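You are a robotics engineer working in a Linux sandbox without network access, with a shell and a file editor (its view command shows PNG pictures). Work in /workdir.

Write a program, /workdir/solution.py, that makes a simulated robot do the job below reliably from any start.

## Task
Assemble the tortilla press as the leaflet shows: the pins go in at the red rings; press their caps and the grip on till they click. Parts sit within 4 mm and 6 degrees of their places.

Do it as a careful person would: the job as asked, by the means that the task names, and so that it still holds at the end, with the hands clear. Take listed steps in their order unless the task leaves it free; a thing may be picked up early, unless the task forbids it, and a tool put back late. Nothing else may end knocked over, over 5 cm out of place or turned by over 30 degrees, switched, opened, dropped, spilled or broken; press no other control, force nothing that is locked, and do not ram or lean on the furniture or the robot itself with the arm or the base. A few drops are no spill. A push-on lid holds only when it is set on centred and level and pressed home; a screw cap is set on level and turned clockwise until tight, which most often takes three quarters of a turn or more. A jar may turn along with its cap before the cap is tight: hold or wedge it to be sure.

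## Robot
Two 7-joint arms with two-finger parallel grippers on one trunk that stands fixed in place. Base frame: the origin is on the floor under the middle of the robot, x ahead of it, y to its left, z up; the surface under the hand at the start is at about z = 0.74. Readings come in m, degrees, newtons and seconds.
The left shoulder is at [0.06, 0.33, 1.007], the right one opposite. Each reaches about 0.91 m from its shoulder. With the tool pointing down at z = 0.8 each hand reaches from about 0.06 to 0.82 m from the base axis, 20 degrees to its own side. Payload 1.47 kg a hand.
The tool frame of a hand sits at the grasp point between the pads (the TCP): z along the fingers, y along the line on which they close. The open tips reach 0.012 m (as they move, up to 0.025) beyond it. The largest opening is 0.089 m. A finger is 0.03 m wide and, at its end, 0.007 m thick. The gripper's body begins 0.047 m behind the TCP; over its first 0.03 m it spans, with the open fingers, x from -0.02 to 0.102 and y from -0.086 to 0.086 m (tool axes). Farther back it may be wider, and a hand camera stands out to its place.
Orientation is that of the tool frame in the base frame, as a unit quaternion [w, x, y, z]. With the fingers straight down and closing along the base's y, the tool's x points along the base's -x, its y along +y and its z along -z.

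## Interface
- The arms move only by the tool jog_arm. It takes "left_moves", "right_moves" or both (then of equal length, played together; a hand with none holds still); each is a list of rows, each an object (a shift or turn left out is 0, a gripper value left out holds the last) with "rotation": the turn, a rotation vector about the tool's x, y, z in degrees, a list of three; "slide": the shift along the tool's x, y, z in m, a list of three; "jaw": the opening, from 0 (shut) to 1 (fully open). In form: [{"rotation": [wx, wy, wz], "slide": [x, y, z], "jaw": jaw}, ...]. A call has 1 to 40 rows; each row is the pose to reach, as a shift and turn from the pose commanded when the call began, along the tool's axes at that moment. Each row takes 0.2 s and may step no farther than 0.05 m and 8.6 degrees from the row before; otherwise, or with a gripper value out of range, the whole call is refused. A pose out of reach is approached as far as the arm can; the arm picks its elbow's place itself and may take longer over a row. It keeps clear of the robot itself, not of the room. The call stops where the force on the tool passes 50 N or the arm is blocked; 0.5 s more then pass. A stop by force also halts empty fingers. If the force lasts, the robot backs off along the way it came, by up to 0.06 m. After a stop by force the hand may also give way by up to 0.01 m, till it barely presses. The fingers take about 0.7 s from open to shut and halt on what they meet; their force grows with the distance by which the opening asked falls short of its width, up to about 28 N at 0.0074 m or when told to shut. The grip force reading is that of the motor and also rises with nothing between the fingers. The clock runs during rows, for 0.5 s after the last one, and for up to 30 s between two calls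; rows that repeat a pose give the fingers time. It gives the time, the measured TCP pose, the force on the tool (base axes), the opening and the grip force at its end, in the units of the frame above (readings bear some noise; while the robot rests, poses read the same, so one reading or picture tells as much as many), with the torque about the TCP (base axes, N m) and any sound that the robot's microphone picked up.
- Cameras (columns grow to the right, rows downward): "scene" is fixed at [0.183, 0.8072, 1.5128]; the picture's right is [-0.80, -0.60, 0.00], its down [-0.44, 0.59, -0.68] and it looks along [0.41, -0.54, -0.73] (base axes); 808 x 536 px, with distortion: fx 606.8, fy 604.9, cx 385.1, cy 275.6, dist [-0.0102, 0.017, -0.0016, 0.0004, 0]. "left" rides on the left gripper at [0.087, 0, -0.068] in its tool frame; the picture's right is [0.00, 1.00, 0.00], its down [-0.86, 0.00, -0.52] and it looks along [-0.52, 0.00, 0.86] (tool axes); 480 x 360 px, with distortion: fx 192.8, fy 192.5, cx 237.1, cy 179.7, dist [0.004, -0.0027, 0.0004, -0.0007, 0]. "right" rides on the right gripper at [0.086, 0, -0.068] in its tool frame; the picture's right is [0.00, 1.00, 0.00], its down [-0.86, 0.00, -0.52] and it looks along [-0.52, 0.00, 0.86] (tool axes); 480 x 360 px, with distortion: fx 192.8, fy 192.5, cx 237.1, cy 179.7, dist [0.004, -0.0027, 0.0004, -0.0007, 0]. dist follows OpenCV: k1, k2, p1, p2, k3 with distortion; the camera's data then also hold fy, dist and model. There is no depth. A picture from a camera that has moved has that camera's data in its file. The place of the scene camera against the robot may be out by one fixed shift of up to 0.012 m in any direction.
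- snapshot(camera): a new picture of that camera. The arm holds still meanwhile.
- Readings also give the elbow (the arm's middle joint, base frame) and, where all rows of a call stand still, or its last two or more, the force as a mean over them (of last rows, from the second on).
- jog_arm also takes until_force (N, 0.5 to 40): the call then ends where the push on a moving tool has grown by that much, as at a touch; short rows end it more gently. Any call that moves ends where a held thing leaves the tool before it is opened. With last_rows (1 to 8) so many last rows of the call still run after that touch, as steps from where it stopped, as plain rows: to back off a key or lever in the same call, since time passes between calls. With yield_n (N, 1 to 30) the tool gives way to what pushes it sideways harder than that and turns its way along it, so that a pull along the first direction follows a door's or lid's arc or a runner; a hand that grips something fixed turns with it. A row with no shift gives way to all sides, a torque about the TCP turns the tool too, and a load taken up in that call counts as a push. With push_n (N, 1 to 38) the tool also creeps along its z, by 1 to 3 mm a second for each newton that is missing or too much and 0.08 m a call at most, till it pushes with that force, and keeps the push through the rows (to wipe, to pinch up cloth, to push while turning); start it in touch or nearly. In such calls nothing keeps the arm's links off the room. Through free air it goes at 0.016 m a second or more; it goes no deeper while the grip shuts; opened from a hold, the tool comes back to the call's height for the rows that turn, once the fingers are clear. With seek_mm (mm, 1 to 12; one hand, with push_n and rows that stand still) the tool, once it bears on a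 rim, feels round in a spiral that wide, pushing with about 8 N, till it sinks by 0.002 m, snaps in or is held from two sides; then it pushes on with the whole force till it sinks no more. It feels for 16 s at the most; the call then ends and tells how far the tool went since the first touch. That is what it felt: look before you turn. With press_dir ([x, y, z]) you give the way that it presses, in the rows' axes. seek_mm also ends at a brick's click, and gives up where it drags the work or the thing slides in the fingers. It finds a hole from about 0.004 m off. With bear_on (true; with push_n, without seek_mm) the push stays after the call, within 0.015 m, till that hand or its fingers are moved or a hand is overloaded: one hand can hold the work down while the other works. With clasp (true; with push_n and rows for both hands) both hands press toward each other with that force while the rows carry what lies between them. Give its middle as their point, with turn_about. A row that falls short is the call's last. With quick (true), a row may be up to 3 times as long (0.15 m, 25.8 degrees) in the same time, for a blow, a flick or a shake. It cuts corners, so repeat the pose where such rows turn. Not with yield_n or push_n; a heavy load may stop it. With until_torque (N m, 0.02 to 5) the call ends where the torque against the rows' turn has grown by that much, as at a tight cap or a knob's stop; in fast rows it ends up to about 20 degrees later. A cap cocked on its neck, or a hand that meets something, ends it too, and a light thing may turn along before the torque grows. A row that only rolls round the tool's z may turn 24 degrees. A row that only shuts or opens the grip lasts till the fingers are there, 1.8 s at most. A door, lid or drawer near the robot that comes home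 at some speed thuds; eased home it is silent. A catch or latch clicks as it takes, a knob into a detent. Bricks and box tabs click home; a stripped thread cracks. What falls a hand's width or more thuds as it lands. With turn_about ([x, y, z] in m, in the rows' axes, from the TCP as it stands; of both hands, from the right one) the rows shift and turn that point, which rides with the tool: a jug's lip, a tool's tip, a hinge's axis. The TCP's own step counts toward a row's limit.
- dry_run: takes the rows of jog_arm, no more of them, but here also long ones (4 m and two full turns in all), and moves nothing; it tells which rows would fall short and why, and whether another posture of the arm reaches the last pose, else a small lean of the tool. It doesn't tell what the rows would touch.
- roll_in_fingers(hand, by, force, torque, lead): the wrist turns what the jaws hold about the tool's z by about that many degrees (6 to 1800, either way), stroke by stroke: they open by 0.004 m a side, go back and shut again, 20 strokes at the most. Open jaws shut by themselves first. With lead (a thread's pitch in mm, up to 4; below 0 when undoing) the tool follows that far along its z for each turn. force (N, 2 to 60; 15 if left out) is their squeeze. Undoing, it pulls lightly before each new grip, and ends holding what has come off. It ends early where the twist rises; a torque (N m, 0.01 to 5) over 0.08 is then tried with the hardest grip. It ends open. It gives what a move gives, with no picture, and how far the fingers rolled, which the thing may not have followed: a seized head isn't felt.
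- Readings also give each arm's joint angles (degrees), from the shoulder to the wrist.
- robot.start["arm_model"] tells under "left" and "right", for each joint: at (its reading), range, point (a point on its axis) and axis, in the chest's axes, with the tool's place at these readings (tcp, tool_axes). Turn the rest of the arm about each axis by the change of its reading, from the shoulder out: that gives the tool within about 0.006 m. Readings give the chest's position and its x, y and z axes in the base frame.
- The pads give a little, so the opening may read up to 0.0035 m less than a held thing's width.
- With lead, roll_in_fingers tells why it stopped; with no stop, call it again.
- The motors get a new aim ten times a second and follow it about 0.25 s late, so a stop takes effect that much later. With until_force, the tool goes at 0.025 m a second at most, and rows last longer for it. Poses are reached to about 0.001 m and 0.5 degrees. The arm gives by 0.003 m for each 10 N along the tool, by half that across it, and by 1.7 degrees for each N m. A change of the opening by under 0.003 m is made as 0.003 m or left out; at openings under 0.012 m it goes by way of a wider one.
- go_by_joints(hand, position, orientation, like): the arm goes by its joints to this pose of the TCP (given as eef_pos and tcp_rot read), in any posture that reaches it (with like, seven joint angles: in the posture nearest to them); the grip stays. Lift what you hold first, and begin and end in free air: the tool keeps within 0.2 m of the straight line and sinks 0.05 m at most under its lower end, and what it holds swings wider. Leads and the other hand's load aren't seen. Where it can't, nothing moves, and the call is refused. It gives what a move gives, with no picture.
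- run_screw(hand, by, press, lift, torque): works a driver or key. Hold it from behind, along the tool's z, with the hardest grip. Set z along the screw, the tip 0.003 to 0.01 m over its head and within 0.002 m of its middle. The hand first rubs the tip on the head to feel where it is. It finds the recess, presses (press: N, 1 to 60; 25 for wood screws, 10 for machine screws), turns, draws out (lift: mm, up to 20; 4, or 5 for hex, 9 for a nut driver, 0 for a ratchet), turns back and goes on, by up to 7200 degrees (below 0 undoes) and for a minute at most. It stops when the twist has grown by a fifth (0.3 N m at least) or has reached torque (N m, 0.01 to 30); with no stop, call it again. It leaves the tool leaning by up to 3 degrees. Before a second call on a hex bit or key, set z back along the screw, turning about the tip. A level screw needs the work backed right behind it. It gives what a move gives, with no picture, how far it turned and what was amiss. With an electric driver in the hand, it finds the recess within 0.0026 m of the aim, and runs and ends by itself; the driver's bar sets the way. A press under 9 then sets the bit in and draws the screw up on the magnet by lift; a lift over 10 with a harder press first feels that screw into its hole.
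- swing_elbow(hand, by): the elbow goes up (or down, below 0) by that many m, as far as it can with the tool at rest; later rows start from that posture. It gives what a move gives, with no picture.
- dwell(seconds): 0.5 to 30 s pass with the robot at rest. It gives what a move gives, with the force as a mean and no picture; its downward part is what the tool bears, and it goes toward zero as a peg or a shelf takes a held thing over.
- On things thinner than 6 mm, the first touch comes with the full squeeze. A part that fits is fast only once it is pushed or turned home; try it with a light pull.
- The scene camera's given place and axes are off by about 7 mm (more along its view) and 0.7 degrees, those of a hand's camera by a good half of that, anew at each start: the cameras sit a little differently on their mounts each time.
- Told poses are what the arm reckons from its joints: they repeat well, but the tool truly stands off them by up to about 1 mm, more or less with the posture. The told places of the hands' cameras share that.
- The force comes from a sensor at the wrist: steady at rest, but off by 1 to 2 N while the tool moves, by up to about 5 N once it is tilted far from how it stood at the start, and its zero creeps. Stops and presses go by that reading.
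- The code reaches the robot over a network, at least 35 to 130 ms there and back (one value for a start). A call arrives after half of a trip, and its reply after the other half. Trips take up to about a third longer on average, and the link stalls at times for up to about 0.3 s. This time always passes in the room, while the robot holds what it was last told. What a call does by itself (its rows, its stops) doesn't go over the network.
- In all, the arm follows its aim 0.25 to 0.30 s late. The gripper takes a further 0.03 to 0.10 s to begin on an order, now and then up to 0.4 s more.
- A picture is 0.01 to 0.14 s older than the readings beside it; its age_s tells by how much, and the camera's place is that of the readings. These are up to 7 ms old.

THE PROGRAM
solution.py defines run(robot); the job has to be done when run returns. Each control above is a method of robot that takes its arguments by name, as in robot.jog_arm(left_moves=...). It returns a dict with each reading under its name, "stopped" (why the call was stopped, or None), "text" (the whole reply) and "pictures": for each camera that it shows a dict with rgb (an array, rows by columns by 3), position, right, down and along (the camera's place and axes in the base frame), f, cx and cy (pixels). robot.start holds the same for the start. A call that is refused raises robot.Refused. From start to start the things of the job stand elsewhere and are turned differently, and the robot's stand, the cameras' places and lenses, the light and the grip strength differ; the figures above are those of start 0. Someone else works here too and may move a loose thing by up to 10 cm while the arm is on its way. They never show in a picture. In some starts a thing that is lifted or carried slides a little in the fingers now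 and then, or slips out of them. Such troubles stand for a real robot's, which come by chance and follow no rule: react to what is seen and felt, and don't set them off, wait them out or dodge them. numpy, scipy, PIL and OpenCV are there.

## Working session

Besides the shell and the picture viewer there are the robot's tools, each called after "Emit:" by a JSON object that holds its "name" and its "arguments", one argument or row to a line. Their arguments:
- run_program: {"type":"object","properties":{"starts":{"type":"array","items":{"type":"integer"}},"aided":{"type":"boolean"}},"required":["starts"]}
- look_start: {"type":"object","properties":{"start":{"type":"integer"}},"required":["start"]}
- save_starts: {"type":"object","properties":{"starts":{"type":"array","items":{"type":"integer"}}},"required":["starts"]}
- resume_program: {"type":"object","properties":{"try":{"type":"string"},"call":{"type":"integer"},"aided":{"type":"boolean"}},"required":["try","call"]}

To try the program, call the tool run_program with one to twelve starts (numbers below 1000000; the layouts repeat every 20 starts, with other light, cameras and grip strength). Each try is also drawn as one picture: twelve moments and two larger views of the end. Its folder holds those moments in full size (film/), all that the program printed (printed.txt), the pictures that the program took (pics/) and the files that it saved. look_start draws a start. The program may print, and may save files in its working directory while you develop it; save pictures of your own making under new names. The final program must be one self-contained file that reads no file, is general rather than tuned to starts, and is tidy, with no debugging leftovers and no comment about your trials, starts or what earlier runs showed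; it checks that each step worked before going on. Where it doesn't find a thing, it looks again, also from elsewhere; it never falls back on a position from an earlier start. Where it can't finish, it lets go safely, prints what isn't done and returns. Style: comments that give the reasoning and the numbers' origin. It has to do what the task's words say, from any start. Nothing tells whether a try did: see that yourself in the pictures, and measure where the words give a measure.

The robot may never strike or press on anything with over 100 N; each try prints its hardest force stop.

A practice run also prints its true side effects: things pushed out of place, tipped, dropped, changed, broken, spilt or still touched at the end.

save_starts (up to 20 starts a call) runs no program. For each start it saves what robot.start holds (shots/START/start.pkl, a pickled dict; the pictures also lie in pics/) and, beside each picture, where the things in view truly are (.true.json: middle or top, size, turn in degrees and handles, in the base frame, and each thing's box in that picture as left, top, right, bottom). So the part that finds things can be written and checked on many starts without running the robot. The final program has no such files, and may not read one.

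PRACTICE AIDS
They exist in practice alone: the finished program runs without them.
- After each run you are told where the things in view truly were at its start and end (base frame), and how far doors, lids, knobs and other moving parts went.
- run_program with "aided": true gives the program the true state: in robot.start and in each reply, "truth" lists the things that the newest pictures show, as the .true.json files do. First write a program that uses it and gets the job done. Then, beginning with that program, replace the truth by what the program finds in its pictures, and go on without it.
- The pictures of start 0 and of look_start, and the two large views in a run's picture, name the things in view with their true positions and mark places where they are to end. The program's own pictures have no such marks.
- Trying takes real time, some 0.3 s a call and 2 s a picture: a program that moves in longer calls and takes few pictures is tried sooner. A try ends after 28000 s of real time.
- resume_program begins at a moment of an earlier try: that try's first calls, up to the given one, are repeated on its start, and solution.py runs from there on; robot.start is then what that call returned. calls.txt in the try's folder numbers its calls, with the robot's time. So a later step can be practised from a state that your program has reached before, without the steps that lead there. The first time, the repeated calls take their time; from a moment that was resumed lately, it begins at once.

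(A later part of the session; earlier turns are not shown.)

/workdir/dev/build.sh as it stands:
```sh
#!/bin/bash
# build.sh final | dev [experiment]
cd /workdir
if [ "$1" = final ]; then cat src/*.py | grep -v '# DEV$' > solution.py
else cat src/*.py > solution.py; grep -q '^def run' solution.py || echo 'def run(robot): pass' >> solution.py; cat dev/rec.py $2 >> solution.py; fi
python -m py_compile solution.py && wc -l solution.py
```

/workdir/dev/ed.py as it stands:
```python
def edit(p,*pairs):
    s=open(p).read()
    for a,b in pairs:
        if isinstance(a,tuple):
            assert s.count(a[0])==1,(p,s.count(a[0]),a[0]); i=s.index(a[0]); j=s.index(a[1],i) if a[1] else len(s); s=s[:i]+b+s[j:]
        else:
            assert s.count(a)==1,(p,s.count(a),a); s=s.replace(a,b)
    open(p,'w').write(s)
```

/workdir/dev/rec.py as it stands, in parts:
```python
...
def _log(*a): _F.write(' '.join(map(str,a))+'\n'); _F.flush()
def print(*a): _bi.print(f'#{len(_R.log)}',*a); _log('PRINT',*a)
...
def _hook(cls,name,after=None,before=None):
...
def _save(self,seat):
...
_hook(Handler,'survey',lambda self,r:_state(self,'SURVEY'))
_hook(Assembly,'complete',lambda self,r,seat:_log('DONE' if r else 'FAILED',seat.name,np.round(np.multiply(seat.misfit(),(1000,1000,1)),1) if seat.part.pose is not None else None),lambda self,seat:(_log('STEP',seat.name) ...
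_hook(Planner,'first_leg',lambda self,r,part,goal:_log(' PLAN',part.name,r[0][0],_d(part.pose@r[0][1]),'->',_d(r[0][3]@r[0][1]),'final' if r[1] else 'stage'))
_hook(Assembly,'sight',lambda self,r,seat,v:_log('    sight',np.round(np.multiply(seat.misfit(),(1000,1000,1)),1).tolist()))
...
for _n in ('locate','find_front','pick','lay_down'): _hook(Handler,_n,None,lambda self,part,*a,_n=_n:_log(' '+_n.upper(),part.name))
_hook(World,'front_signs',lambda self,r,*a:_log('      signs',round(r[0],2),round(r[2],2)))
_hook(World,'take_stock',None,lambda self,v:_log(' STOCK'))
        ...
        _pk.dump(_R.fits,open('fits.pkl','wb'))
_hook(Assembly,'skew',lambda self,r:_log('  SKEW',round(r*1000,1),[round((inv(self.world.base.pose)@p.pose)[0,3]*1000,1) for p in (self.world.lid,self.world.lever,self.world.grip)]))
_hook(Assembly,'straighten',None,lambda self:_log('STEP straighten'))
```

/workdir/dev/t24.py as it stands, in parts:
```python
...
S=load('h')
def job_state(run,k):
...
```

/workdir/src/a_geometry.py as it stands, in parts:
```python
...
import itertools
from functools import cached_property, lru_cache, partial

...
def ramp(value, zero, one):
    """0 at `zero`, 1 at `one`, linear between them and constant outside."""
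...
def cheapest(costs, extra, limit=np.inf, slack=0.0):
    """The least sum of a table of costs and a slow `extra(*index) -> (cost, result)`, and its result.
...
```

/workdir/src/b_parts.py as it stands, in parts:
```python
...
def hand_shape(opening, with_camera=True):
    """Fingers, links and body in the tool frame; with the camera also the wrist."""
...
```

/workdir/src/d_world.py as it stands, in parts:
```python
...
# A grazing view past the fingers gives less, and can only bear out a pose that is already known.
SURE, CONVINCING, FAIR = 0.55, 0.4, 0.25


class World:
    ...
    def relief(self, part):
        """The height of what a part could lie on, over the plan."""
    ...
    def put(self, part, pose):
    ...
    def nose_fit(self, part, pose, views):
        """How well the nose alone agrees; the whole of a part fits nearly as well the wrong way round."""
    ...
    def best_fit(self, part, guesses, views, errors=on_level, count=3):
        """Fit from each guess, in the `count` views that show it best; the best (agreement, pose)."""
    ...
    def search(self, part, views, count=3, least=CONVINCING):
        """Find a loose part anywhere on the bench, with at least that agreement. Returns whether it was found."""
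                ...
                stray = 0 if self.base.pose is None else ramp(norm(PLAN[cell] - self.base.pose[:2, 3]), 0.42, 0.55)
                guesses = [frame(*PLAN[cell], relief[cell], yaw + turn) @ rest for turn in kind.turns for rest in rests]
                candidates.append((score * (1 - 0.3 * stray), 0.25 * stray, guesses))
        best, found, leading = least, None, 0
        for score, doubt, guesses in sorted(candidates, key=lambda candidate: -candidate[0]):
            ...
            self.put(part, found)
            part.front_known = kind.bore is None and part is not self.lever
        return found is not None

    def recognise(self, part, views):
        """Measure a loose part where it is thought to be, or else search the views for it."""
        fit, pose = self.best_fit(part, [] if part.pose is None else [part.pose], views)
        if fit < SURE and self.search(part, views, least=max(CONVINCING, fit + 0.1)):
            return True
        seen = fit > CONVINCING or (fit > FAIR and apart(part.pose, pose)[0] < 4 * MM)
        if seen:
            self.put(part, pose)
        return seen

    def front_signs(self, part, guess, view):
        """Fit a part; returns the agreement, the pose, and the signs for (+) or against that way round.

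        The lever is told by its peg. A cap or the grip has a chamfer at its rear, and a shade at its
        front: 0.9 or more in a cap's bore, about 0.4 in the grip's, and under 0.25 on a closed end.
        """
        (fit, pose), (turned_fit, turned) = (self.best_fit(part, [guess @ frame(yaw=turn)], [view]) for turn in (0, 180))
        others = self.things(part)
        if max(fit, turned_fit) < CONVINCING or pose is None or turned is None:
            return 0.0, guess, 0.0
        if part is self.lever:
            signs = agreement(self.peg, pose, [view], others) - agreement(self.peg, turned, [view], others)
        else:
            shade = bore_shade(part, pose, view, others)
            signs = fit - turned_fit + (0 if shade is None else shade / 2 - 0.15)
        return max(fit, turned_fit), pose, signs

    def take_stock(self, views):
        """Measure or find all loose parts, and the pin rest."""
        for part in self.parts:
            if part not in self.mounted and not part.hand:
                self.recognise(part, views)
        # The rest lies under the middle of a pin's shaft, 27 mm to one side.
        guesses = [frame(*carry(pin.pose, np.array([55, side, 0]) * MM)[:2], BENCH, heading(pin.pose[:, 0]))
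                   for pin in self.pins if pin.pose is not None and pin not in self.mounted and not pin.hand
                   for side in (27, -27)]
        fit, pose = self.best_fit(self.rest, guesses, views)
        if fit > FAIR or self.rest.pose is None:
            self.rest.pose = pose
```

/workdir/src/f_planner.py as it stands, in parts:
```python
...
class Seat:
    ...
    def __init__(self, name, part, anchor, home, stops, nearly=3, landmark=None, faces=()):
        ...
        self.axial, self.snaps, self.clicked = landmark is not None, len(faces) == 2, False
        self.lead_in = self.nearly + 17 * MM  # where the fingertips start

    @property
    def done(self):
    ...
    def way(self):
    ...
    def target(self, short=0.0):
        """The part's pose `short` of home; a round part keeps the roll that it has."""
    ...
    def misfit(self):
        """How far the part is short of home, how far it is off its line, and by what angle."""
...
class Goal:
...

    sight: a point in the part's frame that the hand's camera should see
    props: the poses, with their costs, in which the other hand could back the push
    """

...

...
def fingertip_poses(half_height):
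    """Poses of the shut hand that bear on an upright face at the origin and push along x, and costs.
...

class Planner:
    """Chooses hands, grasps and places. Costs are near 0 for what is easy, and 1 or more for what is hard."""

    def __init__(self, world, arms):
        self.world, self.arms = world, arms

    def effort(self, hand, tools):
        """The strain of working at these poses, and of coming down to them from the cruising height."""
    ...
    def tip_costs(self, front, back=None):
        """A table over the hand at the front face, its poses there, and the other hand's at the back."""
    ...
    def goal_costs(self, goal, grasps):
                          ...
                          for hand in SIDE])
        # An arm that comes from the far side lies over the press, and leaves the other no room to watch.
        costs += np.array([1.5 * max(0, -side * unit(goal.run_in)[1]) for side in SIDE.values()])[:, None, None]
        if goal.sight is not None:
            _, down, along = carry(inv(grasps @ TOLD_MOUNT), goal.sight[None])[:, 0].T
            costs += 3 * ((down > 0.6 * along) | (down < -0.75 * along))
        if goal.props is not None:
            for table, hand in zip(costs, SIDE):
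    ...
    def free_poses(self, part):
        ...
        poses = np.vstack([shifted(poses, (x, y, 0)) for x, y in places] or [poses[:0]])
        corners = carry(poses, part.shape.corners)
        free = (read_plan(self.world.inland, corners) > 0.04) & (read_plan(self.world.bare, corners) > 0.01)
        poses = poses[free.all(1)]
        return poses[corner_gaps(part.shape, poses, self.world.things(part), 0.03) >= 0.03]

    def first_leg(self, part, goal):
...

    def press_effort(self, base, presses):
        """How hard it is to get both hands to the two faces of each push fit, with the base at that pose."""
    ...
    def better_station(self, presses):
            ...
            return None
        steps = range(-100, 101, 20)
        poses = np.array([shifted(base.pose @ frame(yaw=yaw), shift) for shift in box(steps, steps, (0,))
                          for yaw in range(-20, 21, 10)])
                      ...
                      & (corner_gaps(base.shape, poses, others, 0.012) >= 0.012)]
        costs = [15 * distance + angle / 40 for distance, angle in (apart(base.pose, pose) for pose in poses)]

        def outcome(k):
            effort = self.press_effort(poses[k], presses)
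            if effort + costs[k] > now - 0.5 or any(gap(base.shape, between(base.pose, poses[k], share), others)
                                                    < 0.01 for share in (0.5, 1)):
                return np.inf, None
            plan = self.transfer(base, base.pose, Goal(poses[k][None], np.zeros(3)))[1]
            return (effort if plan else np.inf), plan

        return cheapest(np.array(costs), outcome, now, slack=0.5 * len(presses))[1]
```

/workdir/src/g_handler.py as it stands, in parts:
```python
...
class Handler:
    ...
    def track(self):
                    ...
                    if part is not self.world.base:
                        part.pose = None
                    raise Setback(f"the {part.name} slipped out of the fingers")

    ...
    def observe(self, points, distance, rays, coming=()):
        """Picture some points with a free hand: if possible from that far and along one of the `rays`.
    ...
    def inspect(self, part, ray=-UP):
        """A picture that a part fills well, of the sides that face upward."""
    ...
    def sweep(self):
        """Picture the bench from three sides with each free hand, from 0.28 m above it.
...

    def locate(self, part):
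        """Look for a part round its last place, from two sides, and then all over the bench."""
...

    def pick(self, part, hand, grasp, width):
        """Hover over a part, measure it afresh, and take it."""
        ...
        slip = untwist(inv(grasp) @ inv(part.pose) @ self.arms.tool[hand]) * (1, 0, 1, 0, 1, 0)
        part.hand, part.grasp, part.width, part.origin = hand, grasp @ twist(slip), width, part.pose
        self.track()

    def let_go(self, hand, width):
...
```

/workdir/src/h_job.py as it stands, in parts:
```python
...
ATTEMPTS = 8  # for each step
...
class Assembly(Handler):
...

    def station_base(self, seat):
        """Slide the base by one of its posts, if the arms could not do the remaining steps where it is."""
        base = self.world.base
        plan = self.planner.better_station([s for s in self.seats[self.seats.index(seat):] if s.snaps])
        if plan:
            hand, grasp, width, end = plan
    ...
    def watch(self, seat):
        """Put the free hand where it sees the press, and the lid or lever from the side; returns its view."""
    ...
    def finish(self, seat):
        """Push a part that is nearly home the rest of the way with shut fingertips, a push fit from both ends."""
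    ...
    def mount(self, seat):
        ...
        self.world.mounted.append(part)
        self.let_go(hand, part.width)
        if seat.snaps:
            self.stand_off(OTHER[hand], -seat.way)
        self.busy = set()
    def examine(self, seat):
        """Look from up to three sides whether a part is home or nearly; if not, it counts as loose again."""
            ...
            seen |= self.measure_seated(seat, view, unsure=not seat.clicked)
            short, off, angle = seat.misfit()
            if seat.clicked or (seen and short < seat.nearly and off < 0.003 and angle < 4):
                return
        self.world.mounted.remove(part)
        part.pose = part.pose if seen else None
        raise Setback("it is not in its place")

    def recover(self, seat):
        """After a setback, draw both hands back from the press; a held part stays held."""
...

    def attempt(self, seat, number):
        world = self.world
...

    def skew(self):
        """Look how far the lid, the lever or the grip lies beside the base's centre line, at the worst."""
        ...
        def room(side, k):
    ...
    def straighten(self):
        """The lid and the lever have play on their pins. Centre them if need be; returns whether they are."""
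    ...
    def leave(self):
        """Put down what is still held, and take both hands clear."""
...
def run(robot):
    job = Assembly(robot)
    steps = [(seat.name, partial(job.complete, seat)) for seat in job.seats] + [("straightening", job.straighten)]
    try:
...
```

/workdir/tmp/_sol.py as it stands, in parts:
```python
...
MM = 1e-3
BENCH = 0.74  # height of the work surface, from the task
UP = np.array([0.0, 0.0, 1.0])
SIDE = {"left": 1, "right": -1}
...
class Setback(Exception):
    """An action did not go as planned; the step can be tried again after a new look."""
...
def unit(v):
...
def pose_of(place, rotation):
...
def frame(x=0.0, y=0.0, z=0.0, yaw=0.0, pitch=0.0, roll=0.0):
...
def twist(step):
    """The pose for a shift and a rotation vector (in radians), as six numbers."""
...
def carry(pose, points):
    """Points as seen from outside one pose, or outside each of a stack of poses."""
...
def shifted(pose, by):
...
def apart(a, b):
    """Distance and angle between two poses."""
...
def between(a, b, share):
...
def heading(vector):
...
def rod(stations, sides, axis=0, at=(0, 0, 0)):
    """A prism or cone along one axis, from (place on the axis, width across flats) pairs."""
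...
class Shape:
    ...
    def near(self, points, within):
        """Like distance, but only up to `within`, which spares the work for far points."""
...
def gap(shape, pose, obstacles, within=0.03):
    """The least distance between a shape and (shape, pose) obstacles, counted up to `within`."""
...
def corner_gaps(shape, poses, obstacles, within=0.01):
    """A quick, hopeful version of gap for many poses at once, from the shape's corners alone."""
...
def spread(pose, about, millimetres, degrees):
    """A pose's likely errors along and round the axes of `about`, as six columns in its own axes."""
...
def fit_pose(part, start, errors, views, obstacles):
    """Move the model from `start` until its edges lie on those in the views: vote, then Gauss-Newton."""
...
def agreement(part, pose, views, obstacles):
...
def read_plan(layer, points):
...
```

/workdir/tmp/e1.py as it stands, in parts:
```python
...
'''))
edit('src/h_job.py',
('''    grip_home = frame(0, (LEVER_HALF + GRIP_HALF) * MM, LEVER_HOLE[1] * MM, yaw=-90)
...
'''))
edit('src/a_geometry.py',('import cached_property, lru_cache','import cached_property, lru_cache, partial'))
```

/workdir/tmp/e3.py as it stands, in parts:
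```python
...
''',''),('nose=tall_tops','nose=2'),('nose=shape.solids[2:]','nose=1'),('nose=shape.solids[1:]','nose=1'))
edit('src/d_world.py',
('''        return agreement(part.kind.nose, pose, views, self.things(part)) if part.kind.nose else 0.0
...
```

```bash
cd /workdir; cat > tmp/e4.py <<'EOF'
import sys; sys.path.insert(0,'dev')
from ed import edit
edit('src/d_world.py',
('''                guesses = [frame(*PLAN[cell], relief[cell], yaw + turn) @ rest for turn in kind.turns for rest in rests]
''','''                guesses = [frame(*PLAN[cell], relief[cell], yaw + turn) @ rest
                           for turn in kind.turns for rest in (rests if part.fallen else rests[:1])]
'''),
('''            part.front_known = kind.bore is None and part is not self.lever
''','''            part.front_known = part in self.pins
'''),
(('''    def recognise(self''','''    def take_stock('''),'''    def recognise(self, part, views):
        """Measure a loose part where it is thought to be, or else search the views for it."""
        fit, pose = self.best_fit(part, [] if part.pose is None else [part.pose], views)
        unmoved = fit > FAIR and apart(part.pose, pose)[0] < 4 * MM
        front_known = part.front_known
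        if fit < SURE and self.search(part, views, least=max(CONVINCING, fit + 0.1)):
            # From above, a cap may fit better turned a quarter; the low views that found its bore know better.
            if not (unmoved and front_known and part in self.caps and apart(part.pose, pose)[0] < 4 * MM):
                return True
            part.front_known = True
        if fit > CONVINCING or unmoved:
            self.put(part, pose)
        return fit > CONVINCING or unmoved

    def fit_fallen(self, part, views):
        """Measure a part that may lie high or tilted: the first view places it, the others add the depth."""
        def in_depth(pose):
            middle = carry(pose, part.kind.inside.mean(0))
            about = pose_of(middle, Rotation.align_vectors([unit(views[0].eye - middle)], [UP])[0])
            return spread(pose, about, (1, 1, 25), (15, 15, 1))

        others = self.things(part)
        pose = best = part.pose
        fit = agreement(part, pose, views, others)
        for view in views[1:] * 2:
            for first, errors in ((view, in_depth), (views[0], on_level)):
                pose = fit_pose(part, pose, errors(pose), sorted(views, key=lambda v: v is not first), others)
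                new_fit = agreement(part, pose, views, others)
                if new_fit > fit + 0.04:
                    fit, best = new_fit, pose
        self.put(part, best)

    def front_signs(self, part, view):
        """Fit a part both ways round. Returns the agreement, both poses, and the signs for the first (+).

        The lid is told by its tongue and the lever by its peg. A cap or the grip has a chamfer at its
        rear, and a shade at its front: 0.9 or more in a cap's bore, about 0.4 in the grip's, and under
        0.25 on a closed end. A cap is as wide as it is long, so other headings are tried for it too.
        """
        turns = (0, 45, -45, 90) if part in self.caps else (0,)
        fit, pose = self.best_fit(part, [part.pose @ frame(yaw=turn) for turn in turns], [view])
        turned_fit, turned = self.best_fit(part, [] if pose is None else [pose @ frame(yaw=180)], [view])
        if max(fit, turned_fit) < CONVINCING or turned is None:
            return 0.0, None, None, 0.0
        if part.kind.nose:
            signs = self.nose_fit(part, pose, [view]) - self.nose_fit(part, turned, [view])
        else:
            shade = bore_shade(part, pose, view, self.things(part))
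            signs = fit - turned_fit + (0 if shade is None else shade / 2 - 0.15)
        return max(fit, turned_fit), pose, turned, signs

'''))
edit('src/g_handler.py',
('''                        part.pose = None
                    raise Setback(f"the {part.name} slipped''','''                        part.pose, part.fallen = None, True
                    raise Setback(f"the {part.name} slipped'''),
(('''    def locate(self''','''    def pick(self'''),'''    def hunt(self, part):
        """Look for a part round its last place, from two sides, and then all over the bench."""
        views, ray = [], -UP
        if part.last_place is not None:
            around = rod([(10, 200)], 12, axis=2) + (*part.last_place, BENCH)
            for _ in range(2):
                with contextlib.suppress(Setback):
                    views.append(self.observe(around, 0.27, [ray]))
                    # Views from two sides agree only on a part that lies as it should.
                    if self.world.recognise(part, views[-1:] if part.fallen else views):
                        return True
                    ray = unit(views[-1].eye - around.mean(0)) * (1, 1, 0) - UP
        views += self.sweep()
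        return self.world.recognise(part, views) or (part.fallen and self.world.search(part, views, 1))

    def locate(self, part):
        """Find a part again, and if it fell, see from three sides how it has come to lie."""
        if not self.hunt(part):
            part.pose = None if part is not self.world.base else part.pose
            raise Setback(f"the {part.name} is not to be found")
        if part.fallen:
            views = [self.inspect(part)]
            self.world.search(part, views)
            views += [self.inspect(part, ray) for ray in ((0.6, 0.6, -1), (0.6, -0.6, -1))]
            self.world.fit_fallen(part, views)

    def find_front(self, part):
        """Look at a part until its nose shows or, from low down, its bore.

        If neither does, the front is the end that the looks taken together speak for.
        """
        evidence = 0
        for look in range(4 if part in self.world.caps else 2):
            ahead = part.pose[:3, 0]
            view = self.inspect(part, -UP if part.kind.nose else -ahead * (1, 1, 0) - 0.7 * UP)
            fit, pose, turned, signs = self.world.front_signs(part, view)
            if not fit and not look:
                self.locate(part)
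                raise Setback(f"the {part.name} is not where it was")
            if not fit:
                break
            evidence = signs + abs(evidence) * (pose[:3, 0] @ ahead)
            self.world.put(part, pose if evidence > 0 else turned)
            if (abs(signs) if part.kind.nose else signs) > PLAIN:
                break
        part.front_known = True

'''),
('''        part.hand, part.grasp, part.width, part.origin = hand, grasp @ twist(slip), width, part.pose
''','''        part.hand, part.grasp, part.width, part.origin = hand, grasp @ twist(slip), width, part.pose
        part.fallen = False
'''),
('''        self.let_go(hand, part.width)
        self.world.put(part, pose)
''','''        if part.pose[2, 3] > pose[2, 3] + 8 * MM:
            self.world.bare[norm(PLAN - pose[:2, 3], axis=2) < 0.08] = 0
            raise Setback(f"something lies where the {part.name} was to be put down")
        self.let_go(hand, part.width)
        self.world.put(part, pose)
'''))
edit('src/d_world.py',
('''SURE, CONVINCING, FAIR = 0.55, 0.4, 0.25
''','''SURE, CONVINCING, FAIR = 0.55, 0.4, 0.25
PLAIN = 0.12  # signs for a part's front: a nose or a bore in view gives over 0.2, and chance under 0.1
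'''))
edit('src/f_planner.py',
('''    sight: a point in the part's frame that the hand's camera should see
''','''    sight: a point in the part's frame that the hand's camera must see
'''),
('''        # An arm that comes from the far side lies over the press, and leaves the other no room to watch.
        costs += np.array([1.5 * max(0, -side * unit(goal.run_in)[1]) for side in SIDE.values()])[:, None, None]
''','''        costs += reaching_over(-unit(goal.run_in))[:, None, None]
'''),
('''            costs += 3 * ((down > 0.6 * along) | (down < -0.75 * along))
''','''            costs[..., (down > 0.6 * along) | (down < -0.75 * along)] = np.inf
'''),
('''class Planner:
''','''def reaching_over(way):
    """A cost for each hand that pushes this way: an arm from the far side leaves the other no room to watch."""
    return np.array([1.5 * max(0, side * way[1]) for side in SIDE.values()])


class Planner:
'''),
('''        corners = carry(poses, part.shape.corners)
        free = (read_plan(self.world.inland, corners) > 0.04) & (read_plan(self.world.bare, corners) > 0.01)
        poses = poses[free.all(1)]
        return poses[corner_gaps(part.shape, poses, self.world.things(part), 0.03) >= 0.03]
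''','''        points = carry(poses, np.vstack([part.shape.corners, part.kind.inside]))
        free = (read_plan(self.world.inland, points) > 0.04) & (read_plan(self.world.bare, points) > 0.01)
        poses, things = poses[free.all(1)], self.world.things(part)
        poses = poses[corner_gaps(part.shape, poses, things, 0.03) >= 0.03]
        # A long part could still lie right across a small one.
        edges = np.vstack([carry(pose, shape.points[::4]) for shape, pose in things])
        return poses[part.shape.near(carry(inv(poses), edges), 0.03).min(-1) >= 0.03]
'''),
(('''    def press_effort(self''','''        steps = range(-100'''),'''    def step_effort(self, base, seat):
        """How hard it is, with the base at that pose, to hold a pin at home, or both ends of a push fit."""
        def props(face):
            tips, costs = fingertip_poses(face[2])
            tools = base @ face[1] @ tips
            return tools, np.where(corner_gaps(hand_shape(0), tools, self.world.room[1:]) < 0.01, np.inf, costs)

        if seat.snaps:
            return self.tip_costs(*map(props, seat.faces)).min()
        # The hand leans 15 degrees so as to see the pin's tip; rolled by over 30 it would foul the lid.
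        home = base @ seat.home
        tools = np.array([home @ frame(roll=roll) @ frame(-0.012, pitch=-15) @ FINGERS_DOWN for roll in (-30, 0, 30)])
        return (self.tip_costs((tools, 0)).min(1) + reaching_over(home[:3, 0])).min()

    def better_station(self, seats):
        """A transfer that slides the base to where the hands can work on it, or None if it does well enough."""
        world, base = self.world, self.world.base
        efforts = [self.step_effort(base.pose, seat) for seat in seats]
        if max(efforts) < 2:
            return None
'''),
('''            effort = self.press_effort(poses[k], presses)
            if effort + costs[k] > now - 0.5 or any(gap(base.shape, between(base.pose, poses[k], share), others)
                                                    < 0.01 for share in (0.5, 1)):
                return np.inf, None
''','''            effort = sum(self.step_effort(poses[k], seat) for seat in seats)
            if effort + costs[k] > sum(efforts) - 0.5:
                return np.inf, None
            if min(gap(base.shape, between(base.pose, poses[k], share), others) for share in (0.5, 1)) < 0.01:
                return np.inf, None
'''),
('''outcome, now, slack=0.5 * len(presses))[1]''','''outcome, sum(efforts), slack=0.3 * len(seats))[1]'''))
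edit('src/h_job.py',
('''if s.snaps])
        if plan:''','''if s.axial])
        if plan:'''))
EOF
python tmp/e4.py; cat > dev/t27.py <<'EOF'
import sys; sys.path.insert(0,'dev')
from t24 import *
for run in sorted(os.path.basename(d) for a in sys.argv[1:] for d in glob.glob(f'runs/{a}*')):
    job=job_state(run,0); w=job.world; t=time.time(); P=job.planner; seats=[s for s in job.seats if s.axial]
    o=f"{run[-7:]} {(w.base.pose[:2,3]*1000).round()} {S.heading(w.base.pose[:,0]):.0f} {[round(float(P.step_effort(w.base.pose,s)),1) for s in seats]}"
    plan=P.better_station(seats)
    if plan: o+=f" -> {plan[0]} {((plan[3]-w.base.pose)[:2,3]*1000).round()} {S.heading((np.linalg.inv(w.base.pose)@plan[3])[:,0]):.0f} {[round(float(P.step_effort(plan[3],s)),1) for s in seats]} {time.time()-t:.0f}s"
    print(o,flush=True)
EOF
python dev/t27.py 011 012_start5
```

```text
start40 [635. 201.] -89 [1.7, 0.9, 0.1, 0.2, 1.2]
start41 [557. 112.] 82 [0.0, 0.2, 0.2, 0.3, 0.8]
start42 [601. 153.] -97 [0.5, 0.4, 0.2, 0.3, 0.9]
start43 [584.  73.] -91 [0.2, 0.3, 0.1, 0.2, 0.8]
start44 [558. 158.] -87 [0.3, 0.4, 0.1, 0.2, 0.7]
start45 [608. 302.] -80 [1.7, inf, 0.5, 0.3, 0.8] -> left [-20. -40.] -10 [1.7, 0.9, 0.2, 0.3, 0.9] 18s
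start46 [640. 147.] -87 [1.2, 0.8, 0.1, 0.3, 1.1]
start47 [606. 204.] -94 [1.2, 0.6, 0.2, 0.3, 0.9]
start48 [519. 132.] -178 [0.2, 0.8, 0.4, 0.5, 0.1]
start49 [600. 154.] -87 [0.6, 0.5, 0.1, 0.3, 0.8]
start50 [611. 138.] -91 [0.5, 0.5, 0.1, 0.2, 0.9]
start51 [605. 167.] -83 [0.9, 0.7, 0.1, 0.2, 0.7]
start52 [593.  99.] -91 [0.2, 0.4, 0.1, 0.2, 0.8]
start53 [630. 173.] -105 [1.1, 0.6, 0.4, 0.3, 1.3]
start54 [615. 180.] 84 [0.0, 0.3, 0.2, 0.5, 1.1]
start55 [612. 176.] -77 [1.5, 0.8, 0.0, 0.2, 0.7]
start56 [601. 181.] -93 [0.8, 0.5, 0.2, 0.2, 1.2]
start57 [659. 171.] -86 [2.2, 1.3, 0.1, 0.2, 1.2] -> left [-80. -20.] 0 [0.3, 0.4, 0.1, 0.2, 0.7] 14s
start58 [632. 155.] -94 [0.9, 0.6, 0.1, 0.2, 1.2]
start59 [660.  96.] -91 [0.8, 0.8, 0.1, 0.2, 1.2]
```

```bash
cd /workdir; cat > tmp/e5.py <<'EOF'
import sys; sys.path.insert(0,'dev')
from ed import edit
edit('src/f_planner.py',
('''    def better_station(self, seats):''','''    def better_station(self, seats, bearable):'''),
('''        if max(efforts) < 2:
''','''        if max(efforts) < bearable:
'''),
('''        steps = range(-100, 101, 20)
''','''        base.first_pose = base.pose if base.first_pose is None else base.first_pose
        steps = (-90, -60, -40, -20, 0, 20, 40, 60, 90)
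'''.replace('base.first_pose','self.first_station')),
('''        costs = [15 * distance + angle / 40 for distance, angle in (apart(base.pose, pose) for pose in poses)]
''','''        # If at all possible, the base stays within 50 mm and 30 degrees of where it was found.
        distance, angle = np.transpose([apart(self.first_station, pose) for pose in poses] or np.zeros((0, 2)))
        costs = 10 * distance + angle / 40 + 3 * ramp(distance, 0.04, 0.055) + 3 * ramp(angle, 20, 30)
'''),
('''cheapest(np.array(costs), outcome''','''cheapest(costs, outcome'''),
('''        self.world, self.arms = world, arms
''','''        self.world, self.arms = world, arms
        self.first_station = None
'''),
('''        self.lead_in = self.nearly + 17 * MM  # where the fingertips start
''','''        self.lead_in = self.nearly + 17 * MM  # where the fingertips start
        self.tries, self.checked = 0, False
'''))
edit('src/h_job.py',
('''    def station_base(self, seat):
        """Slide the base by one of its posts, if the arms could not do the remaining steps where it is."""
        base = self.world.base
        plan = self.planner.better_station([s for s in self.seats[self.seats.index(seat):] if s.axial])
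''','''    def station_base(self, seat):
        """Slide the base by one of its posts, if the arms could hardly do the remaining steps where it is."""
        base, remaining = self.world.base, [s for s in self.seats if s.axial and not s.checked]
        plan = self.planner.better_station(remaining, 1.6 if seat.tries < 3 else 0.8)
'''),
('''            short, off, angle = seat.misfit()
            if seat.clicked or (seen and short < seat.nearly and off < 0.003 and angle < 4):
                return
''','''            if part.kind.nose and self.world.front_signs(part, view)[3] < -PLAIN:
                part.front_known, seen = False, True
                break
            short, off, angle = seat.misfit()
            if seat.clicked or (seen and short < seat.nearly and off < 0.003 and angle < 4):
                return
'''),
('''        part.pose = part.pose if seen else None
''','''        part.pose, part.fallen = part.pose if seen else None, not seen
'''),
(('''    def attempt(self, seat''','''    def skew(self'''),'''    def start_afresh(self, seat):
        """What fails again may have a hidden cause: drop the grasp, look at everything, and check the step before."""
        if seat.part.hand:
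            self.put_aside(seat.part)
        self.world.take_stock(self.sweep())
        earlier = self.seats[self.seats.index(seat) - 1]
        if seat.part in self.world.pins and seat.part not in self.world.mounted and not self.base_lost:
            earlier.checked = False
            self.examine(earlier)
            # The pin's cone finds a hole from 2.7 mm off at the most.
            if abs((inv(earlier.target()) @ earlier.part.pose)[1, 3]) > 1.5 * MM:
                self.world.mounted.remove(earlier.part)
                raise Setback(f"the {earlier.name} has to be set right first")
            earlier.checked = True

    def attempt(self, seat):
        world = self.world
        seat.tries += 1
        if seat.tries > 1:
            self.recover(seat)
        if seat.tries in (1, ATTEMPTS - 2):
            self.arms.failed = {hand: [] for hand in SIDE}
        if seat.tries % 3 == 0:
            self.start_afresh(seat)
        elif seat.tries == 1 and any(part.pose is None for part in world.parts):
            world.take_stock(self.sweep())  # a part that has not been found is an unknown obstacle
        if self.base_lost or world.base.pose is None:
            self.locate(world.base)
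            self.base_lost = False
        if seat.part not in world.mounted:
            if not seat.part.hand:
                self.station_base(seat)
            self.mount(seat)
        self.examine(seat)
        if not seat.done:
            self.finish(seat)
            self.examine(seat)
        if not seat.done:
            raise Setback("it is not quite home")
        seat.checked = True

    def assemble(self):
        """Work on the first step that is not done, for as long as it has tries left. Returns whether all are."""
        while not all(seat.checked for seat in self.seats):
            seat = next(seat for seat in self.seats if not seat.checked)
            if seat.tries >= ATTEMPTS:
                with contextlib.suppress(Setback, self.robot.Refused):
                    self.recover(seat)
                return False
            try:
                self.attempt(seat)
            except (Setback, self.robot.Refused) as setback:
                print(f"{seat.name}: {setback}")
        return True

'''),
(('''    steps = [(seat.name, partial''',''),'''    straight = False
    try:
        job.survey()
        straight = job.assemble() and job.straighten()
    except (Setback, robot.Refused) as setback:
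        print(setback)
    job.leave()
    left = [seat.name for seat in job.seats if not seat.checked] or ["centring the lid and the lever"]
    print("The press is assembled." if straight else "Not done: " + ", ".join(left))
'''))
edit('src/a_geometry.py',('import cached_property, lru_cache, partial','import cached_property, lru_cache'))
edit('dev/rec.py',
(("_hook(Assembly,'complete'","_hook(Planner,'first_leg'"),'''_hook(Assembly,'attempt',lambda self,r,seat:_log('DONE',seat.name,np.round(np.multiply(seat.misfit(),(1000,1000,1)),1)),lambda self,seat:(_log('STEP',seat.name),_save(self,seat)) if not seat.tries else None)
'''),
("round(r[0],2),round(r[2],2)","round(r[0],2),round(r[3],2)"),
("[round((inv(self.world.base.pose)@p.pose)[0,3]*1000,1)","[round(float((inv(self.world.base.pose)@p.pose)[0,3])*1000,1)"))
EOF
python tmp/e5.py; cat >> dev/rec.py <<'EOF'
def _e(T): return f"{(T[:3,3]*1000).round(1).tolist()} ypr {Rotation.from_matrix(T[:3,:3]).as_euler('ZYX',degrees=True).round().tolist()}"
_hook(World,'fit_fallen',lambda self,r,p,v:_log('  FALLEN after',_e(p.pose),round(agreement(p,p.pose,v,self.things(p)),2)),lambda self,p,v:_log('  FALLEN before',_e(p.pose),round(agreement(p,p.pose,v,self.things(p)),2)))
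EOF
sed -i 's/P.better_station(seats)/P.better_station(seats,1.6)/' dev/t27.py; python dev/t27.py 011_start40 011_start45 012_start57; cat dev/resume.py
```

```text
start40 [635. 201.] -89 [1.7, 0.9, 0.1, 0.2, 1.2] -> left [-40.   0.] 0 [1.0, 0.6, 0.1, 0.2, 0.8] 5s
start45 [608. 302.] -80 [1.7, inf, 0.5, 0.3, 0.8] -> left [-20. -20.] -10 [1.7, 1.1, 0.3, 0.3, 0.9] 10s
start57 [659. 171.] -86 [2.2, 1.3, 0.1, 0.2, 1.2] -> left [-40.   0.] 0 [1.2, 0.7, 0.1, 0.2, 0.9] 7s
# resume.py RUN STEP [last_step]: writes tmp/resume_exp.py, which carries on from the state that RUN saved before STEP
import sys,pickle,zlib,base64
raw=open(f'runs/{sys.argv[1]}/state{sys.argv[2]}.pkl','rb').read(); st=pickle.loads(raw); last=int(sys.argv[3]) if len(sys.argv)>3 else 6
open('tmp/resume_exp.py','w').write(f"""
import base64 as _b64
def _experiment(robot):
    st=_pk.loads(_zl.decompress(_b64.b64decode({base64.b64encode(zlib.compress(raw,9))!r})))
    robot.start=dict(robot.start); robot.start['pictures']={{h:robot.snapshot(camera=h)['pictures'][h] for h in SIDE}}
    job=Assembly(robot); w=job.world
    for p,(T,k) in zip(w.parts+[w.rest],st['parts']): p.pose,p.front_known,p.last_place=T,k,None if T is None else T[:2,3]
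    w.mounted=[w.parts[k] for k in st['mounted']]
    for h,(o,wd) in st['cams'].items(): job.cameras[h].offset,job.cameras[h].wood=o,wd
    w.room=[(Shape(s,spacing=0.02 if k==2 else 1),T) for k,(s,T) in enumerate(st['room'])]; w.inland,w.bare=st['inland']*np.float32(MM),st['bare']*np.float32(MM)
    for seat in job.seats[st['step']:{last}+1]:
        if not job.complete(seat): break
""")
print('call',st['call'])
```

```bash
cd /workdir; cat > dev/x_drop.py <<'EOF'
_pick=Handler.pick
def _dropping(self,part,hand,grasp,width):
    _pick(self,part,hand,grasp,width)
    if not hasattr(self,'_rng'): self._rng=np.random.default_rng(int(self.robot.start['pictures']['left']['rgb'].sum())%2**31); self._dropped=set()
    if part is self.world.base or id(part) in self._dropped: return
    self._dropped.add(id(part)); r=self._rng
    if r.random()<(0.7 if part is self.world.lid else 0.1): return
    tool=self.arms.tool[hand]; top=self.aloft(hand,tool)
    if r.random()<0.6: self.creep(hand,[between(tool,top,r.uniform(0.25,1))]); how='lift'
    else:
        s=r.uniform(0.2,1); to=self.seat_of(part).target()[:3,3]; how=f'carry {s:.2f}'
        goal=shifted(top,s*(to-part.pose[:3,3])*(1,1,0))@frame(yaw=r.uniform(-30,30)*s)
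        try: self.travel(hand,goal)
        except Setback: pass
    print('DROP',part.name,how,(part.pose[:3,3]*1000).round().tolist())
    self.arms.set_jaw(hand,width+0.02); self.arms.set_jaw(hand,0); self.track()
Handler.pick=_dropping
EOF
dev/build.sh dev dev/x_drop.py; python dev/t11.py 012_start58 012_start46 012_start57 012_start66 011_start51
```

```text
2310 solution.py
011_start51 14s 58 60 83 77 73 73 84 80 room3 
012_start57 14s 66 62 71 75 70 63 80 71 room3 
012_start58 15s 64 58 79 89 67 32 79 77 room3 pin:10.3/-0!!
012_start66 23s 65 51 78 79 64 64 85 79 room3 
```

Emit:
{"name": "run_program", "arguments": {
  "starts": [54,57,58,62,60,61,63,65]
}}

```text
start 54: the program ran to its end; ended at 446 s after 181 calls; force stops 0; side effects: none; picture: runs/013_start54/film.png
truly, at the start (base frame, m): press base middle [0.616, 0.179, 0.796], turned 84.0 degrees; press lid middle [0.596, 0.444, 0.763], turned -94.0 degrees; press lever middle [0.727, 0.01, 0.754], turned -86.0 degrees; hinge pin middle [0.494, -0.093, 0.76], turned -95.0 degrees; hinge pin middle [0.548, -0.097, 0.76], turned -95.0 degrees; lever grip middle [0.702, -0.069, 0.752], turned -105.0 degrees; end cap middle [0.624, -0.061, 0.751], turned 19.0 degrees; end cap middle [0.632, -0.2, 0.751], turned 19.0 degrees; pin rest middle [0.521, -0.09, 0.75], turned -95.0 degrees
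truly, at the end (base frame, m): press base middle [0.616, 0.179, 0.796], turned 84.0 degrees; press lid middle [0.595, 0.183, 0.793], turned 84.0 degrees; press lever middle [0.727, 0.01, 0.754], turned -86.0 degrees; hinge pin middle [0.532, 0.337, 0.748], turned 67.0 degrees; hinge pin middle [0.548, -0.097, 0.76], turned -76.0 degrees; drip pan middle [0.625, 0.655, 0.752], turned 0.0 degrees
#39 lid: the lid slipped out of the fingers
#99 DROP pin carry 0.92 [503.0, 208.0, 887.0]
#101 lid's pin: the pin slipped out of the fingers
#122 lid's pin: there is no way to take the pin
#150 lid's pin: there is no way to take the pin
#150 lid's pin: there is no way to take the pin
#150 lid's pin: there is no way to take the pin
#178 lid's pin: there is no way to take the pin
#178 lid's pin: there is no way to take the pin
#178 lid's pin: there is no way to take the pin
#181 Not done: lid's pin, lid's pin's cap, lever, lever's pin, lever's pin's cap, grip
#181 calls 181 real 594 cpu 90

start 57: the program ran to its end; ended at 782 s after 343 calls; force stops 0; side effects: none; picture: runs/013_start57/film.png
truly, at the start (base frame, m): press base middle [0.659, 0.172, 0.796], turned -86.0 degrees; press lid middle [0.604, 0.44, 0.763], turned -132.0 degrees; press lever middle [0.635, 0.016, 0.754], turned -87.0 degrees; hinge pin middle [0.527, -0.109, 0.76], turned -112.0 degrees; hinge pin middle [0.577, -0.129, 0.76], turned -112.0 degrees; lever grip middle [0.818, -0.035, 0.752], turned -86.0 degrees; end cap middle [0.662, -0.054, 0.751], turned 10.0 degrees; end cap middle [0.669, -0.166, 0.751], turned 34.0 degrees; pin rest middle [0.553, -0.115, 0.75], turned -112.0 degrees
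truly, at the end (base frame, m): press base middle [0.623, 0.174, 0.796], turned -84.0 degrees; press lid middle [0.643, 0.177, 0.793], turned -84.0 degrees; press lever middle [0.631, 0.05, 0.754], turned -91.0 degrees; hinge pin middle [0.528, -0.108, 0.76], turned -131.0 degrees; hinge pin middle [0.738, 0.183, 0.794], turned 5.0 degrees; lever grip middle [0.818, -0.035, 0.752], turned -86.0 degrees; end cap middle [0.662, -0.054, 0.751], turned 10.0 degrees; end cap middle [0.734, 0.238, 0.794], turned -175.0 degrees; drip pan middle [0.625, 0.655, 0.752], turned 0.0 degrees
#78 DROP pin lift [559.0, -174.0, 805.0]
#80 lid's pin: the pin slipped out of the fingers
#174 DROP cap carry 0.74 [670.0, -168.0, 886.0]
#176 lid's pin's cap: the cap slipped out of the fingers
#269 DROP lever lift [620.0, 16.0, 799.0]
#271 lever: the lever slipped out of the fingers
#292 lever: there is no way to take the lever
#315 lever: there is no way to take the lever
#315 lever: there is no way to take the lever
#315 lever: there is no way to take the lever
#339 lever: there is no way to take the lever
#339 lever: there is no way to take the lever
#339 lever: there is no way to take the lever
#343 Not done: lever, lever's pin, lever's pin's cap, grip
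#343 calls 343 real 1128 cpu 71

start 58: the program ran to its end; ended at 1066 s after 511 calls; force stops 0; side effects: none; picture: runs/013_start58/film.png
truly, at the start (base frame, m): press base middle [0.631, 0.155, 0.796], turned -94.0 degrees; press lid middle [0.618, 0.438, 0.763], turned -1.0 degrees; press lever middle [0.634, -0.012, 0.754], turned -97.0 degrees; hinge pin middle [0.519, -0.131, 0.76], turned -115.0 degrees; hinge pin middle [0.568, -0.154, 0.76], turned -115.0 degrees; lever grip middle [0.829, 0.045, 0.752], turned -64.0 degrees; end cap middle [0.639, -0.129, 0.751], turned -25.0 degrees; end cap middle [0.663, -0.182, 0.751], turned 13.0 degrees; pin rest middle [0.546, -0.138, 0.75], turned -115.0 degrees
truly, at the end (base frame, m): press base middle [0.632, 0.155, 0.796], turned -94.0 degrees; press lid middle [0.652, 0.154, 0.793], turned -94.0 degrees; press lever middle [0.617, 0.032, 0.758], turned 94.0 degrees; hinge pin middle [0.519, -0.13, 0.76], turned -134.0 degrees; hinge pin middle [0.748, 0.146, 0.794], turned 175.0 degrees; lever grip middle [0.829, 0.045, 0.752], turned -64.0 degrees; end cap middle [0.639, -0.129, 0.751], turned -25.0 degrees; end cap middle [0.752, 0.2, 0.794], turned 175.0 degrees; drip pan middle [0.625, 0.655, 0.752], turned 0.0 degrees
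#68 DROP pin lift [547.0, -197.0, 825.0]
#70 lid's pin: the pin slipped out of the fingers
#173 DROP cap carry 0.24 [684.0, -92.0, 885.0]
#175 lid's pin's cap: the cap slipped out of the fingers
#263 DROP lever carry 0.39 [610.0, 55.0, 875.0]
#265 lever: the lever slipped out of the fingers
#302 lever: the lever is not where it was
#346 lever: the lever is not where it was
#369 lever: the lever is not where it was
#392 lever: the lever is not where it was
#453 lever: the lever is not to be found
#507 lever: there is no way to take the lever
#507 lever: there is no way to take the lever
#511 Not done: lever, lever's pin, lever's pin's cap, grip
#511 calls 511 real 1372 cpu 97

start 62: the program ran to its end; ended at 838 s after 346 calls; force stops 0; side effects: none; picture: runs/013_start62/film.png
truly, at the start (base frame, m): press base middle [0.601, 0.153, 0.796], turned -96.0 degrees; press lid middle [0.65, 0.418, 0.763], turned 61.0 degrees; press lever middle [0.658, 0.005, 0.754], turned -90.0 degrees; hinge pin middle [0.507, -0.082, 0.76], turned -103.0 degrees; hinge pin middle [0.56, -0.094, 0.76], turned -103.0 degrees; lever grip middle [0.64, -0.1, 0.752], turned -63.0 degrees; end cap middle [0.703, -0.077, 0.751], turned 8.0 degrees; end cap middle [0.844, -0.135, 0.751], turned 21.0 degrees; pin rest middle [0.535, -0.083, 0.75], turned -103.0 degrees
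truly, at the end (base frame, m): press base middle [0.602, 0.153, 0.796], turned -96.0 degrees; press lid middle [0.623, 0.151, 0.793], turned -96.0 degrees; press lever middle [0.658, 0.005, 0.754], turned -90.0 degrees; hinge pin middle [0.508, -0.082, 0.76], turned -125.0 degrees; hinge pin middle [0.718, 0.14, 0.794], turned 174.0 degrees; lever grip middle [0.64, -0.1, 0.752], turned -63.0 degrees; end cap middle [0.65, -0.068, 0.75], turned 117.0 degrees; drip pan middle [0.625, 0.655, 0.752], turned 0.0 degrees; pressure knob middle [0.61, 0.745, 0.779], turned -90.0 degrees
#39 DROP lid lift [667.0, 409.0, 803.0]
#41 lid: the lid slipped out of the fingers
#96 DROP pin lift [549.0, -141.0, 847.0]
#98 lid's pin: the pin slipped out of the fingers
#122 lid's pin: the pin has moved
#160 lid's pin: the pin has moved
#166 lid's pin: the pin has moved
#172 lid's pin: the pin has moved
#265 DROP cap lift [703.0, -78.0, 868.0]
#267 lid's pin's cap: the cap slipped out of the fingers
#291 lid's pin's cap: there is no way to take the cap
#316 lid's pin's cap: there is no way to take the cap
#316 lid's pin's cap: there is no way to take the cap
#316 lid's pin's cap: there is no way to take the cap
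#342 lid's pin's cap: there is no way to take the cap
#342 lid's pin's cap: there is no way to take the cap
#342 lid's pin's cap: there is no way to take the cap
#346 Not done: lid's pin's cap, lever, lever's pin, lever's pin's cap, grip
#346 calls 346 real 1146 cpu 173

start 60: the program ran to its end; ended at 1058 s after 517 calls; force stops 0; side effects: none; picture: runs/013_start60/film.png
truly, at the start (base frame, m): press base middle [0.634, 0.201, 0.796], turned -89.0 degrees; press lid middle [0.585, 0.478, 0.763], turned -24.0 degrees; press lever middle [0.733, 0.071, 0.754], turned -90.0 degrees; hinge pin middle [0.436, -0.091, 0.76], turned -94.0 degrees; hinge pin middle [0.49, -0.095, 0.76], turned -94.0 degrees; lever grip middle [0.673, 0.001, 0.752], turned -65.0 degrees; end cap middle [0.556, -0.02, 0.751], turned 39.0 degrees; end cap middle [0.538, -0.118, 0.751], turned -14.0 degrees; pin rest middle [0.463, -0.088, 0.75], turned -94.0 degrees
truly, at the end (base frame, m): press base middle [0.597, 0.203, 0.796], turned -88.0 degrees; press lid middle [0.617, 0.204, 0.793], turned -88.0 degrees; press lever middle [0.626, 0.117, 0.806], turned 143.0 degrees; hinge pin middle [0.712, 0.204, 0.794], turned -178.0 degrees; hinge pin middle [0.49, -0.095, 0.76], turned -75.0 degrees; lever grip middle [0.673, 0.001, 0.752], turned -65.0 degrees; end cap middle [0.711, 0.259, 0.794], turned -178.0 degrees; end cap middle [0.538, -0.118, 0.751], turned -14.0 degrees; drip pan middle [0.575, 0.705, 0.752], turned 0.0 degrees; parts board middle [0.56, 0.855, 0.758], turned -90.0 degrees
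#190 DROP lever carry 0.62 [620.0, 153.0, 876.0]
#192 lever: the lever slipped out of the fingers
#226 lever: the lever is not where it was
#284 lever: the lever is not to be found
#361 lever: the lever is not to be found
#407 lever: the lever is not where it was
#478 lever: the lever is not where it was
#500 lever: the lever is not where it was
#512 lever: the lever has moved
#517 Not done: lever, lever's pin, lever's pin's cap, grip
#517 calls 517 real 1437 cpu 114

start 61: the program ran to its end; ended at 636 s after 306 calls; force stops 0; side effects: none; picture: runs/013_start61/film.png
truly, at the start (base frame, m): press base middle [0.558, 0.111, 0.796], turned 83.0 degrees; press lid middle [0.643, 0.384, 0.763], turned -18.0 degrees; press lever middle [0.584, -0.052, 0.754], turned -89.0 degrees; hinge pin middle [0.467, -0.182, 0.76], turned -108.0 degrees; hinge pin middle [0.518, -0.199, 0.76], turned -108.0 degrees; lever grip middle [0.73, -0.128, 0.752], turned -93.0 degrees; end cap middle [0.657, -0.133, 0.751], turned 40.0 degrees; end cap middle [0.606, -0.226, 0.751], turned 29.0 degrees; pin rest middle [0.494, -0.186, 0.75], turned -108.0 degrees
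truly, at the end (base frame, m): press base middle [0.557, 0.111, 0.796], turned 83.0 degrees; press lid middle [0.588, 0.249, 0.783], turned -14.0 degrees; press lever middle [0.584, -0.052, 0.754], turned -89.0 degrees; hinge pin middle [0.467, -0.182, 0.76], turned -108.0 degrees; hinge pin middle [0.518, -0.199, 0.76], turned -108.0 degrees; lever grip middle [0.73, -0.128, 0.752], turned -93.0 degrees; end cap middle [0.657, -0.133, 0.751], turned 40.0 degrees; end cap middle [0.606, -0.226, 0.751], turned 29.0 degrees; pressure knob middle [0.56, 0.695, 0.779], turned -90.0 degrees; drip pan middle [0.575, 0.605, 0.752], turned 0.0 degrees; parts board middle [0.56, 0.755, 0.758], turned -90.0 degrees; crank handle middle [0.675, 0.701, 0.752], turned 148.0 degrees; pin rest middle [0.494, -0.186, 0.75], turned -108.0 degrees
#40 DROP lid carry 0.77 [573.0, 171.0, 874.0]
#42 lid: the lid slipped out of the fingers
#69 lid: the lid is not to be found
#124 lid: the lid is not to be found
#155 lid: the lid is not to be found
#186 lid: the lid is not to be found
#241 lid: the lid is not to be found
#272 lid: the lid is not to be found
#303 lid: the lid is not to be found
#306 Not done: lid, lid's pin, lid's pin's cap, lever, lever's pin, lever's pin's cap, grip
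#306 calls 306 real 842 cpu 114

start 63: the program ran to its end; ended at 564 s after 226 calls; force stops 0; side effects: none; picture: runs/013_start63/film.png
truly, at the start (base frame, m): press base middle [0.584, 0.074, 0.796], turned -91.0 degrees; press lid middle [0.586, 0.352, 0.763], turned -112.0 degrees; press lever middle [0.674, -0.118, 0.754], turned -94.0 degrees; hinge pin middle [0.475, -0.19, 0.76], turned -87.0 degrees; hinge pin middle [0.529, -0.188, 0.76], turned -87.0 degrees; lever grip middle [0.597, -0.058, 0.752], turned -82.0 degrees; end cap middle [0.704, -0.269, 0.751], turned 0.0 degrees; end cap middle [0.731, -0.208, 0.751], turned 40.0 degrees; pin rest middle [0.502, -0.184, 0.75], turned -87.0 degrees
truly, at the end (base frame, m): press base middle [0.584, 0.074, 0.796], turned -91.0 degrees; press lid middle [0.604, 0.074, 0.793], turned -92.0 degrees; press lever middle [0.674, -0.118, 0.754], turned -94.0 degrees; hinge pin middle [0.7, 0.068, 0.794], turned 179.0 degrees; hinge pin middle [0.529, -0.186, 0.76], turned -69.0 degrees; lever grip middle [0.597, -0.058, 0.752], turned -82.0 degrees; end cap middle [0.704, -0.269, 0.751], turned 0.0 degrees; end cap middle [0.711, -0.076, 0.75], turned 62.0 degrees; brass wing nut middle [0.435, 0.635, 0.75], turned -90.0 degrees; pressure knob middle [0.56, 0.645, 0.779], turned -90.0 degrees; brass wing nut middle [0.495, 0.635, 0.75], turned -90.0 degrees; lower bearing middle [0.435, 0.71, 0.753], turned -90.0 degrees; upper bearing middle [0.497, 0.71, 0.775], turned -90.0 degrees; parts board middle [0.56, 0.705, 0.758], turned -90.0 degrees; lower bearing middle [0.435, 0.78, 0.753], turned -90.0 degrees; upper bearing middle [0.497, 0.78, 0.775], turned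 -90.0 degrees
#67 DROP pin lift [477.0, -238.0, 808.0]
#69 lid's pin: the pin slipped out of the fingers
#146 DROP cap carry 0.30 [723.0, -108.0, 885.0]
#148 lid's pin's cap: the cap slipped out of the fingers
#170 lid's pin's cap: there is no way to take the cap
#196 lid's pin's cap: there is no way to take the cap
#196 lid's pin's cap: there is no way to take the cap
#196 lid's pin's cap: there is no way to take the cap
#222 lid's pin's cap: there is no way to take the cap
#222 lid's pin's cap: there is no way to take the cap
#222 lid's pin's cap: there is no way to take the cap
#226 Not done: lid's pin's cap, lever, lever's pin, lever's pin's cap, grip
#226 calls 226 real 753 cpu 107

start 65: the program ran to its end; ended at 1439 s after 605 calls; force stops 0; side effects: none; picture: runs/013_start65/film.png
truly, at the start (base frame, m): press base middle [0.608, 0.303, 0.796], turned -80.0 degrees; press lid middle [0.574, 0.57, 0.763], turned 1.0 degrees; press lever middle [0.749, 0.113, 0.754], turned -94.0 degrees; hinge pin middle [0.498, 0.012, 0.76], turned -95.0 degrees; hinge pin middle [0.552, 0.008, 0.76], turned -95.0 degrees; lever grip middle [0.803, 0.012, 0.752], turned -114.0 degrees; end cap middle [0.645, 0.006, 0.751], turned 42.0 degrees; end cap middle [0.662, -0.075, 0.751], turned 3.0 degrees; pin rest middle [0.525, 0.015, 0.75], turned -95.0 degrees
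truly, at the end (base frame, m): press base middle [0.592, 0.291, 0.796], turned -88.0 degrees; press lid middle [0.612, 0.291, 0.793], turned -88.0 degrees; press lever middle [0.57, 0.291, 0.831], turned -88.0 degrees; hinge pin middle [0.707, 0.293, 0.794], turned -179.0 degrees; hinge pin middle [0.476, 0.285, 0.83], turned -178.0 degrees; lever grip middle [0.688, 0.294, 0.831], turned -88.0 degrees; end cap middle [0.706, 0.347, 0.794], turned -179.0 degrees; end cap middle [0.474, 0.34, 0.83], turned 180.0 degrees; drip pan middle [0.625, 0.755, 0.752], turned 0.0 degrees; pressure knob middle [0.61, 0.845, 0.779], turned -90.0 degrees
#51 DROP lid lift [574.0, 550.0, 817.0]
#53 lid: the lid slipped out of the fingers
#105 DROP pin lift [494.0, -34.0, 874.0]
#107 lid's pin: the pin slipped out of the fingers
#262 DROP lever lift [736.0, 115.0, 823.0]
#264 lever: the lever slipped out of the fingers
#332 DROP pin lift [548.0, -38.0, 835.0]
#334 lever's pin: the pin slipped out of the fingers
#432 DROP cap carry 0.85 [504.0, 278.0, 885.0]
#434 lever's pin's cap: the cap slipped out of the fingers
#513 DROP grip carry 0.47 [749.0, 142.0, 889.0]
#515 grip: the grip slipped out of the fingers
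#605 The press is assembled.
#605 calls 605 real 1984 cpu 113
```

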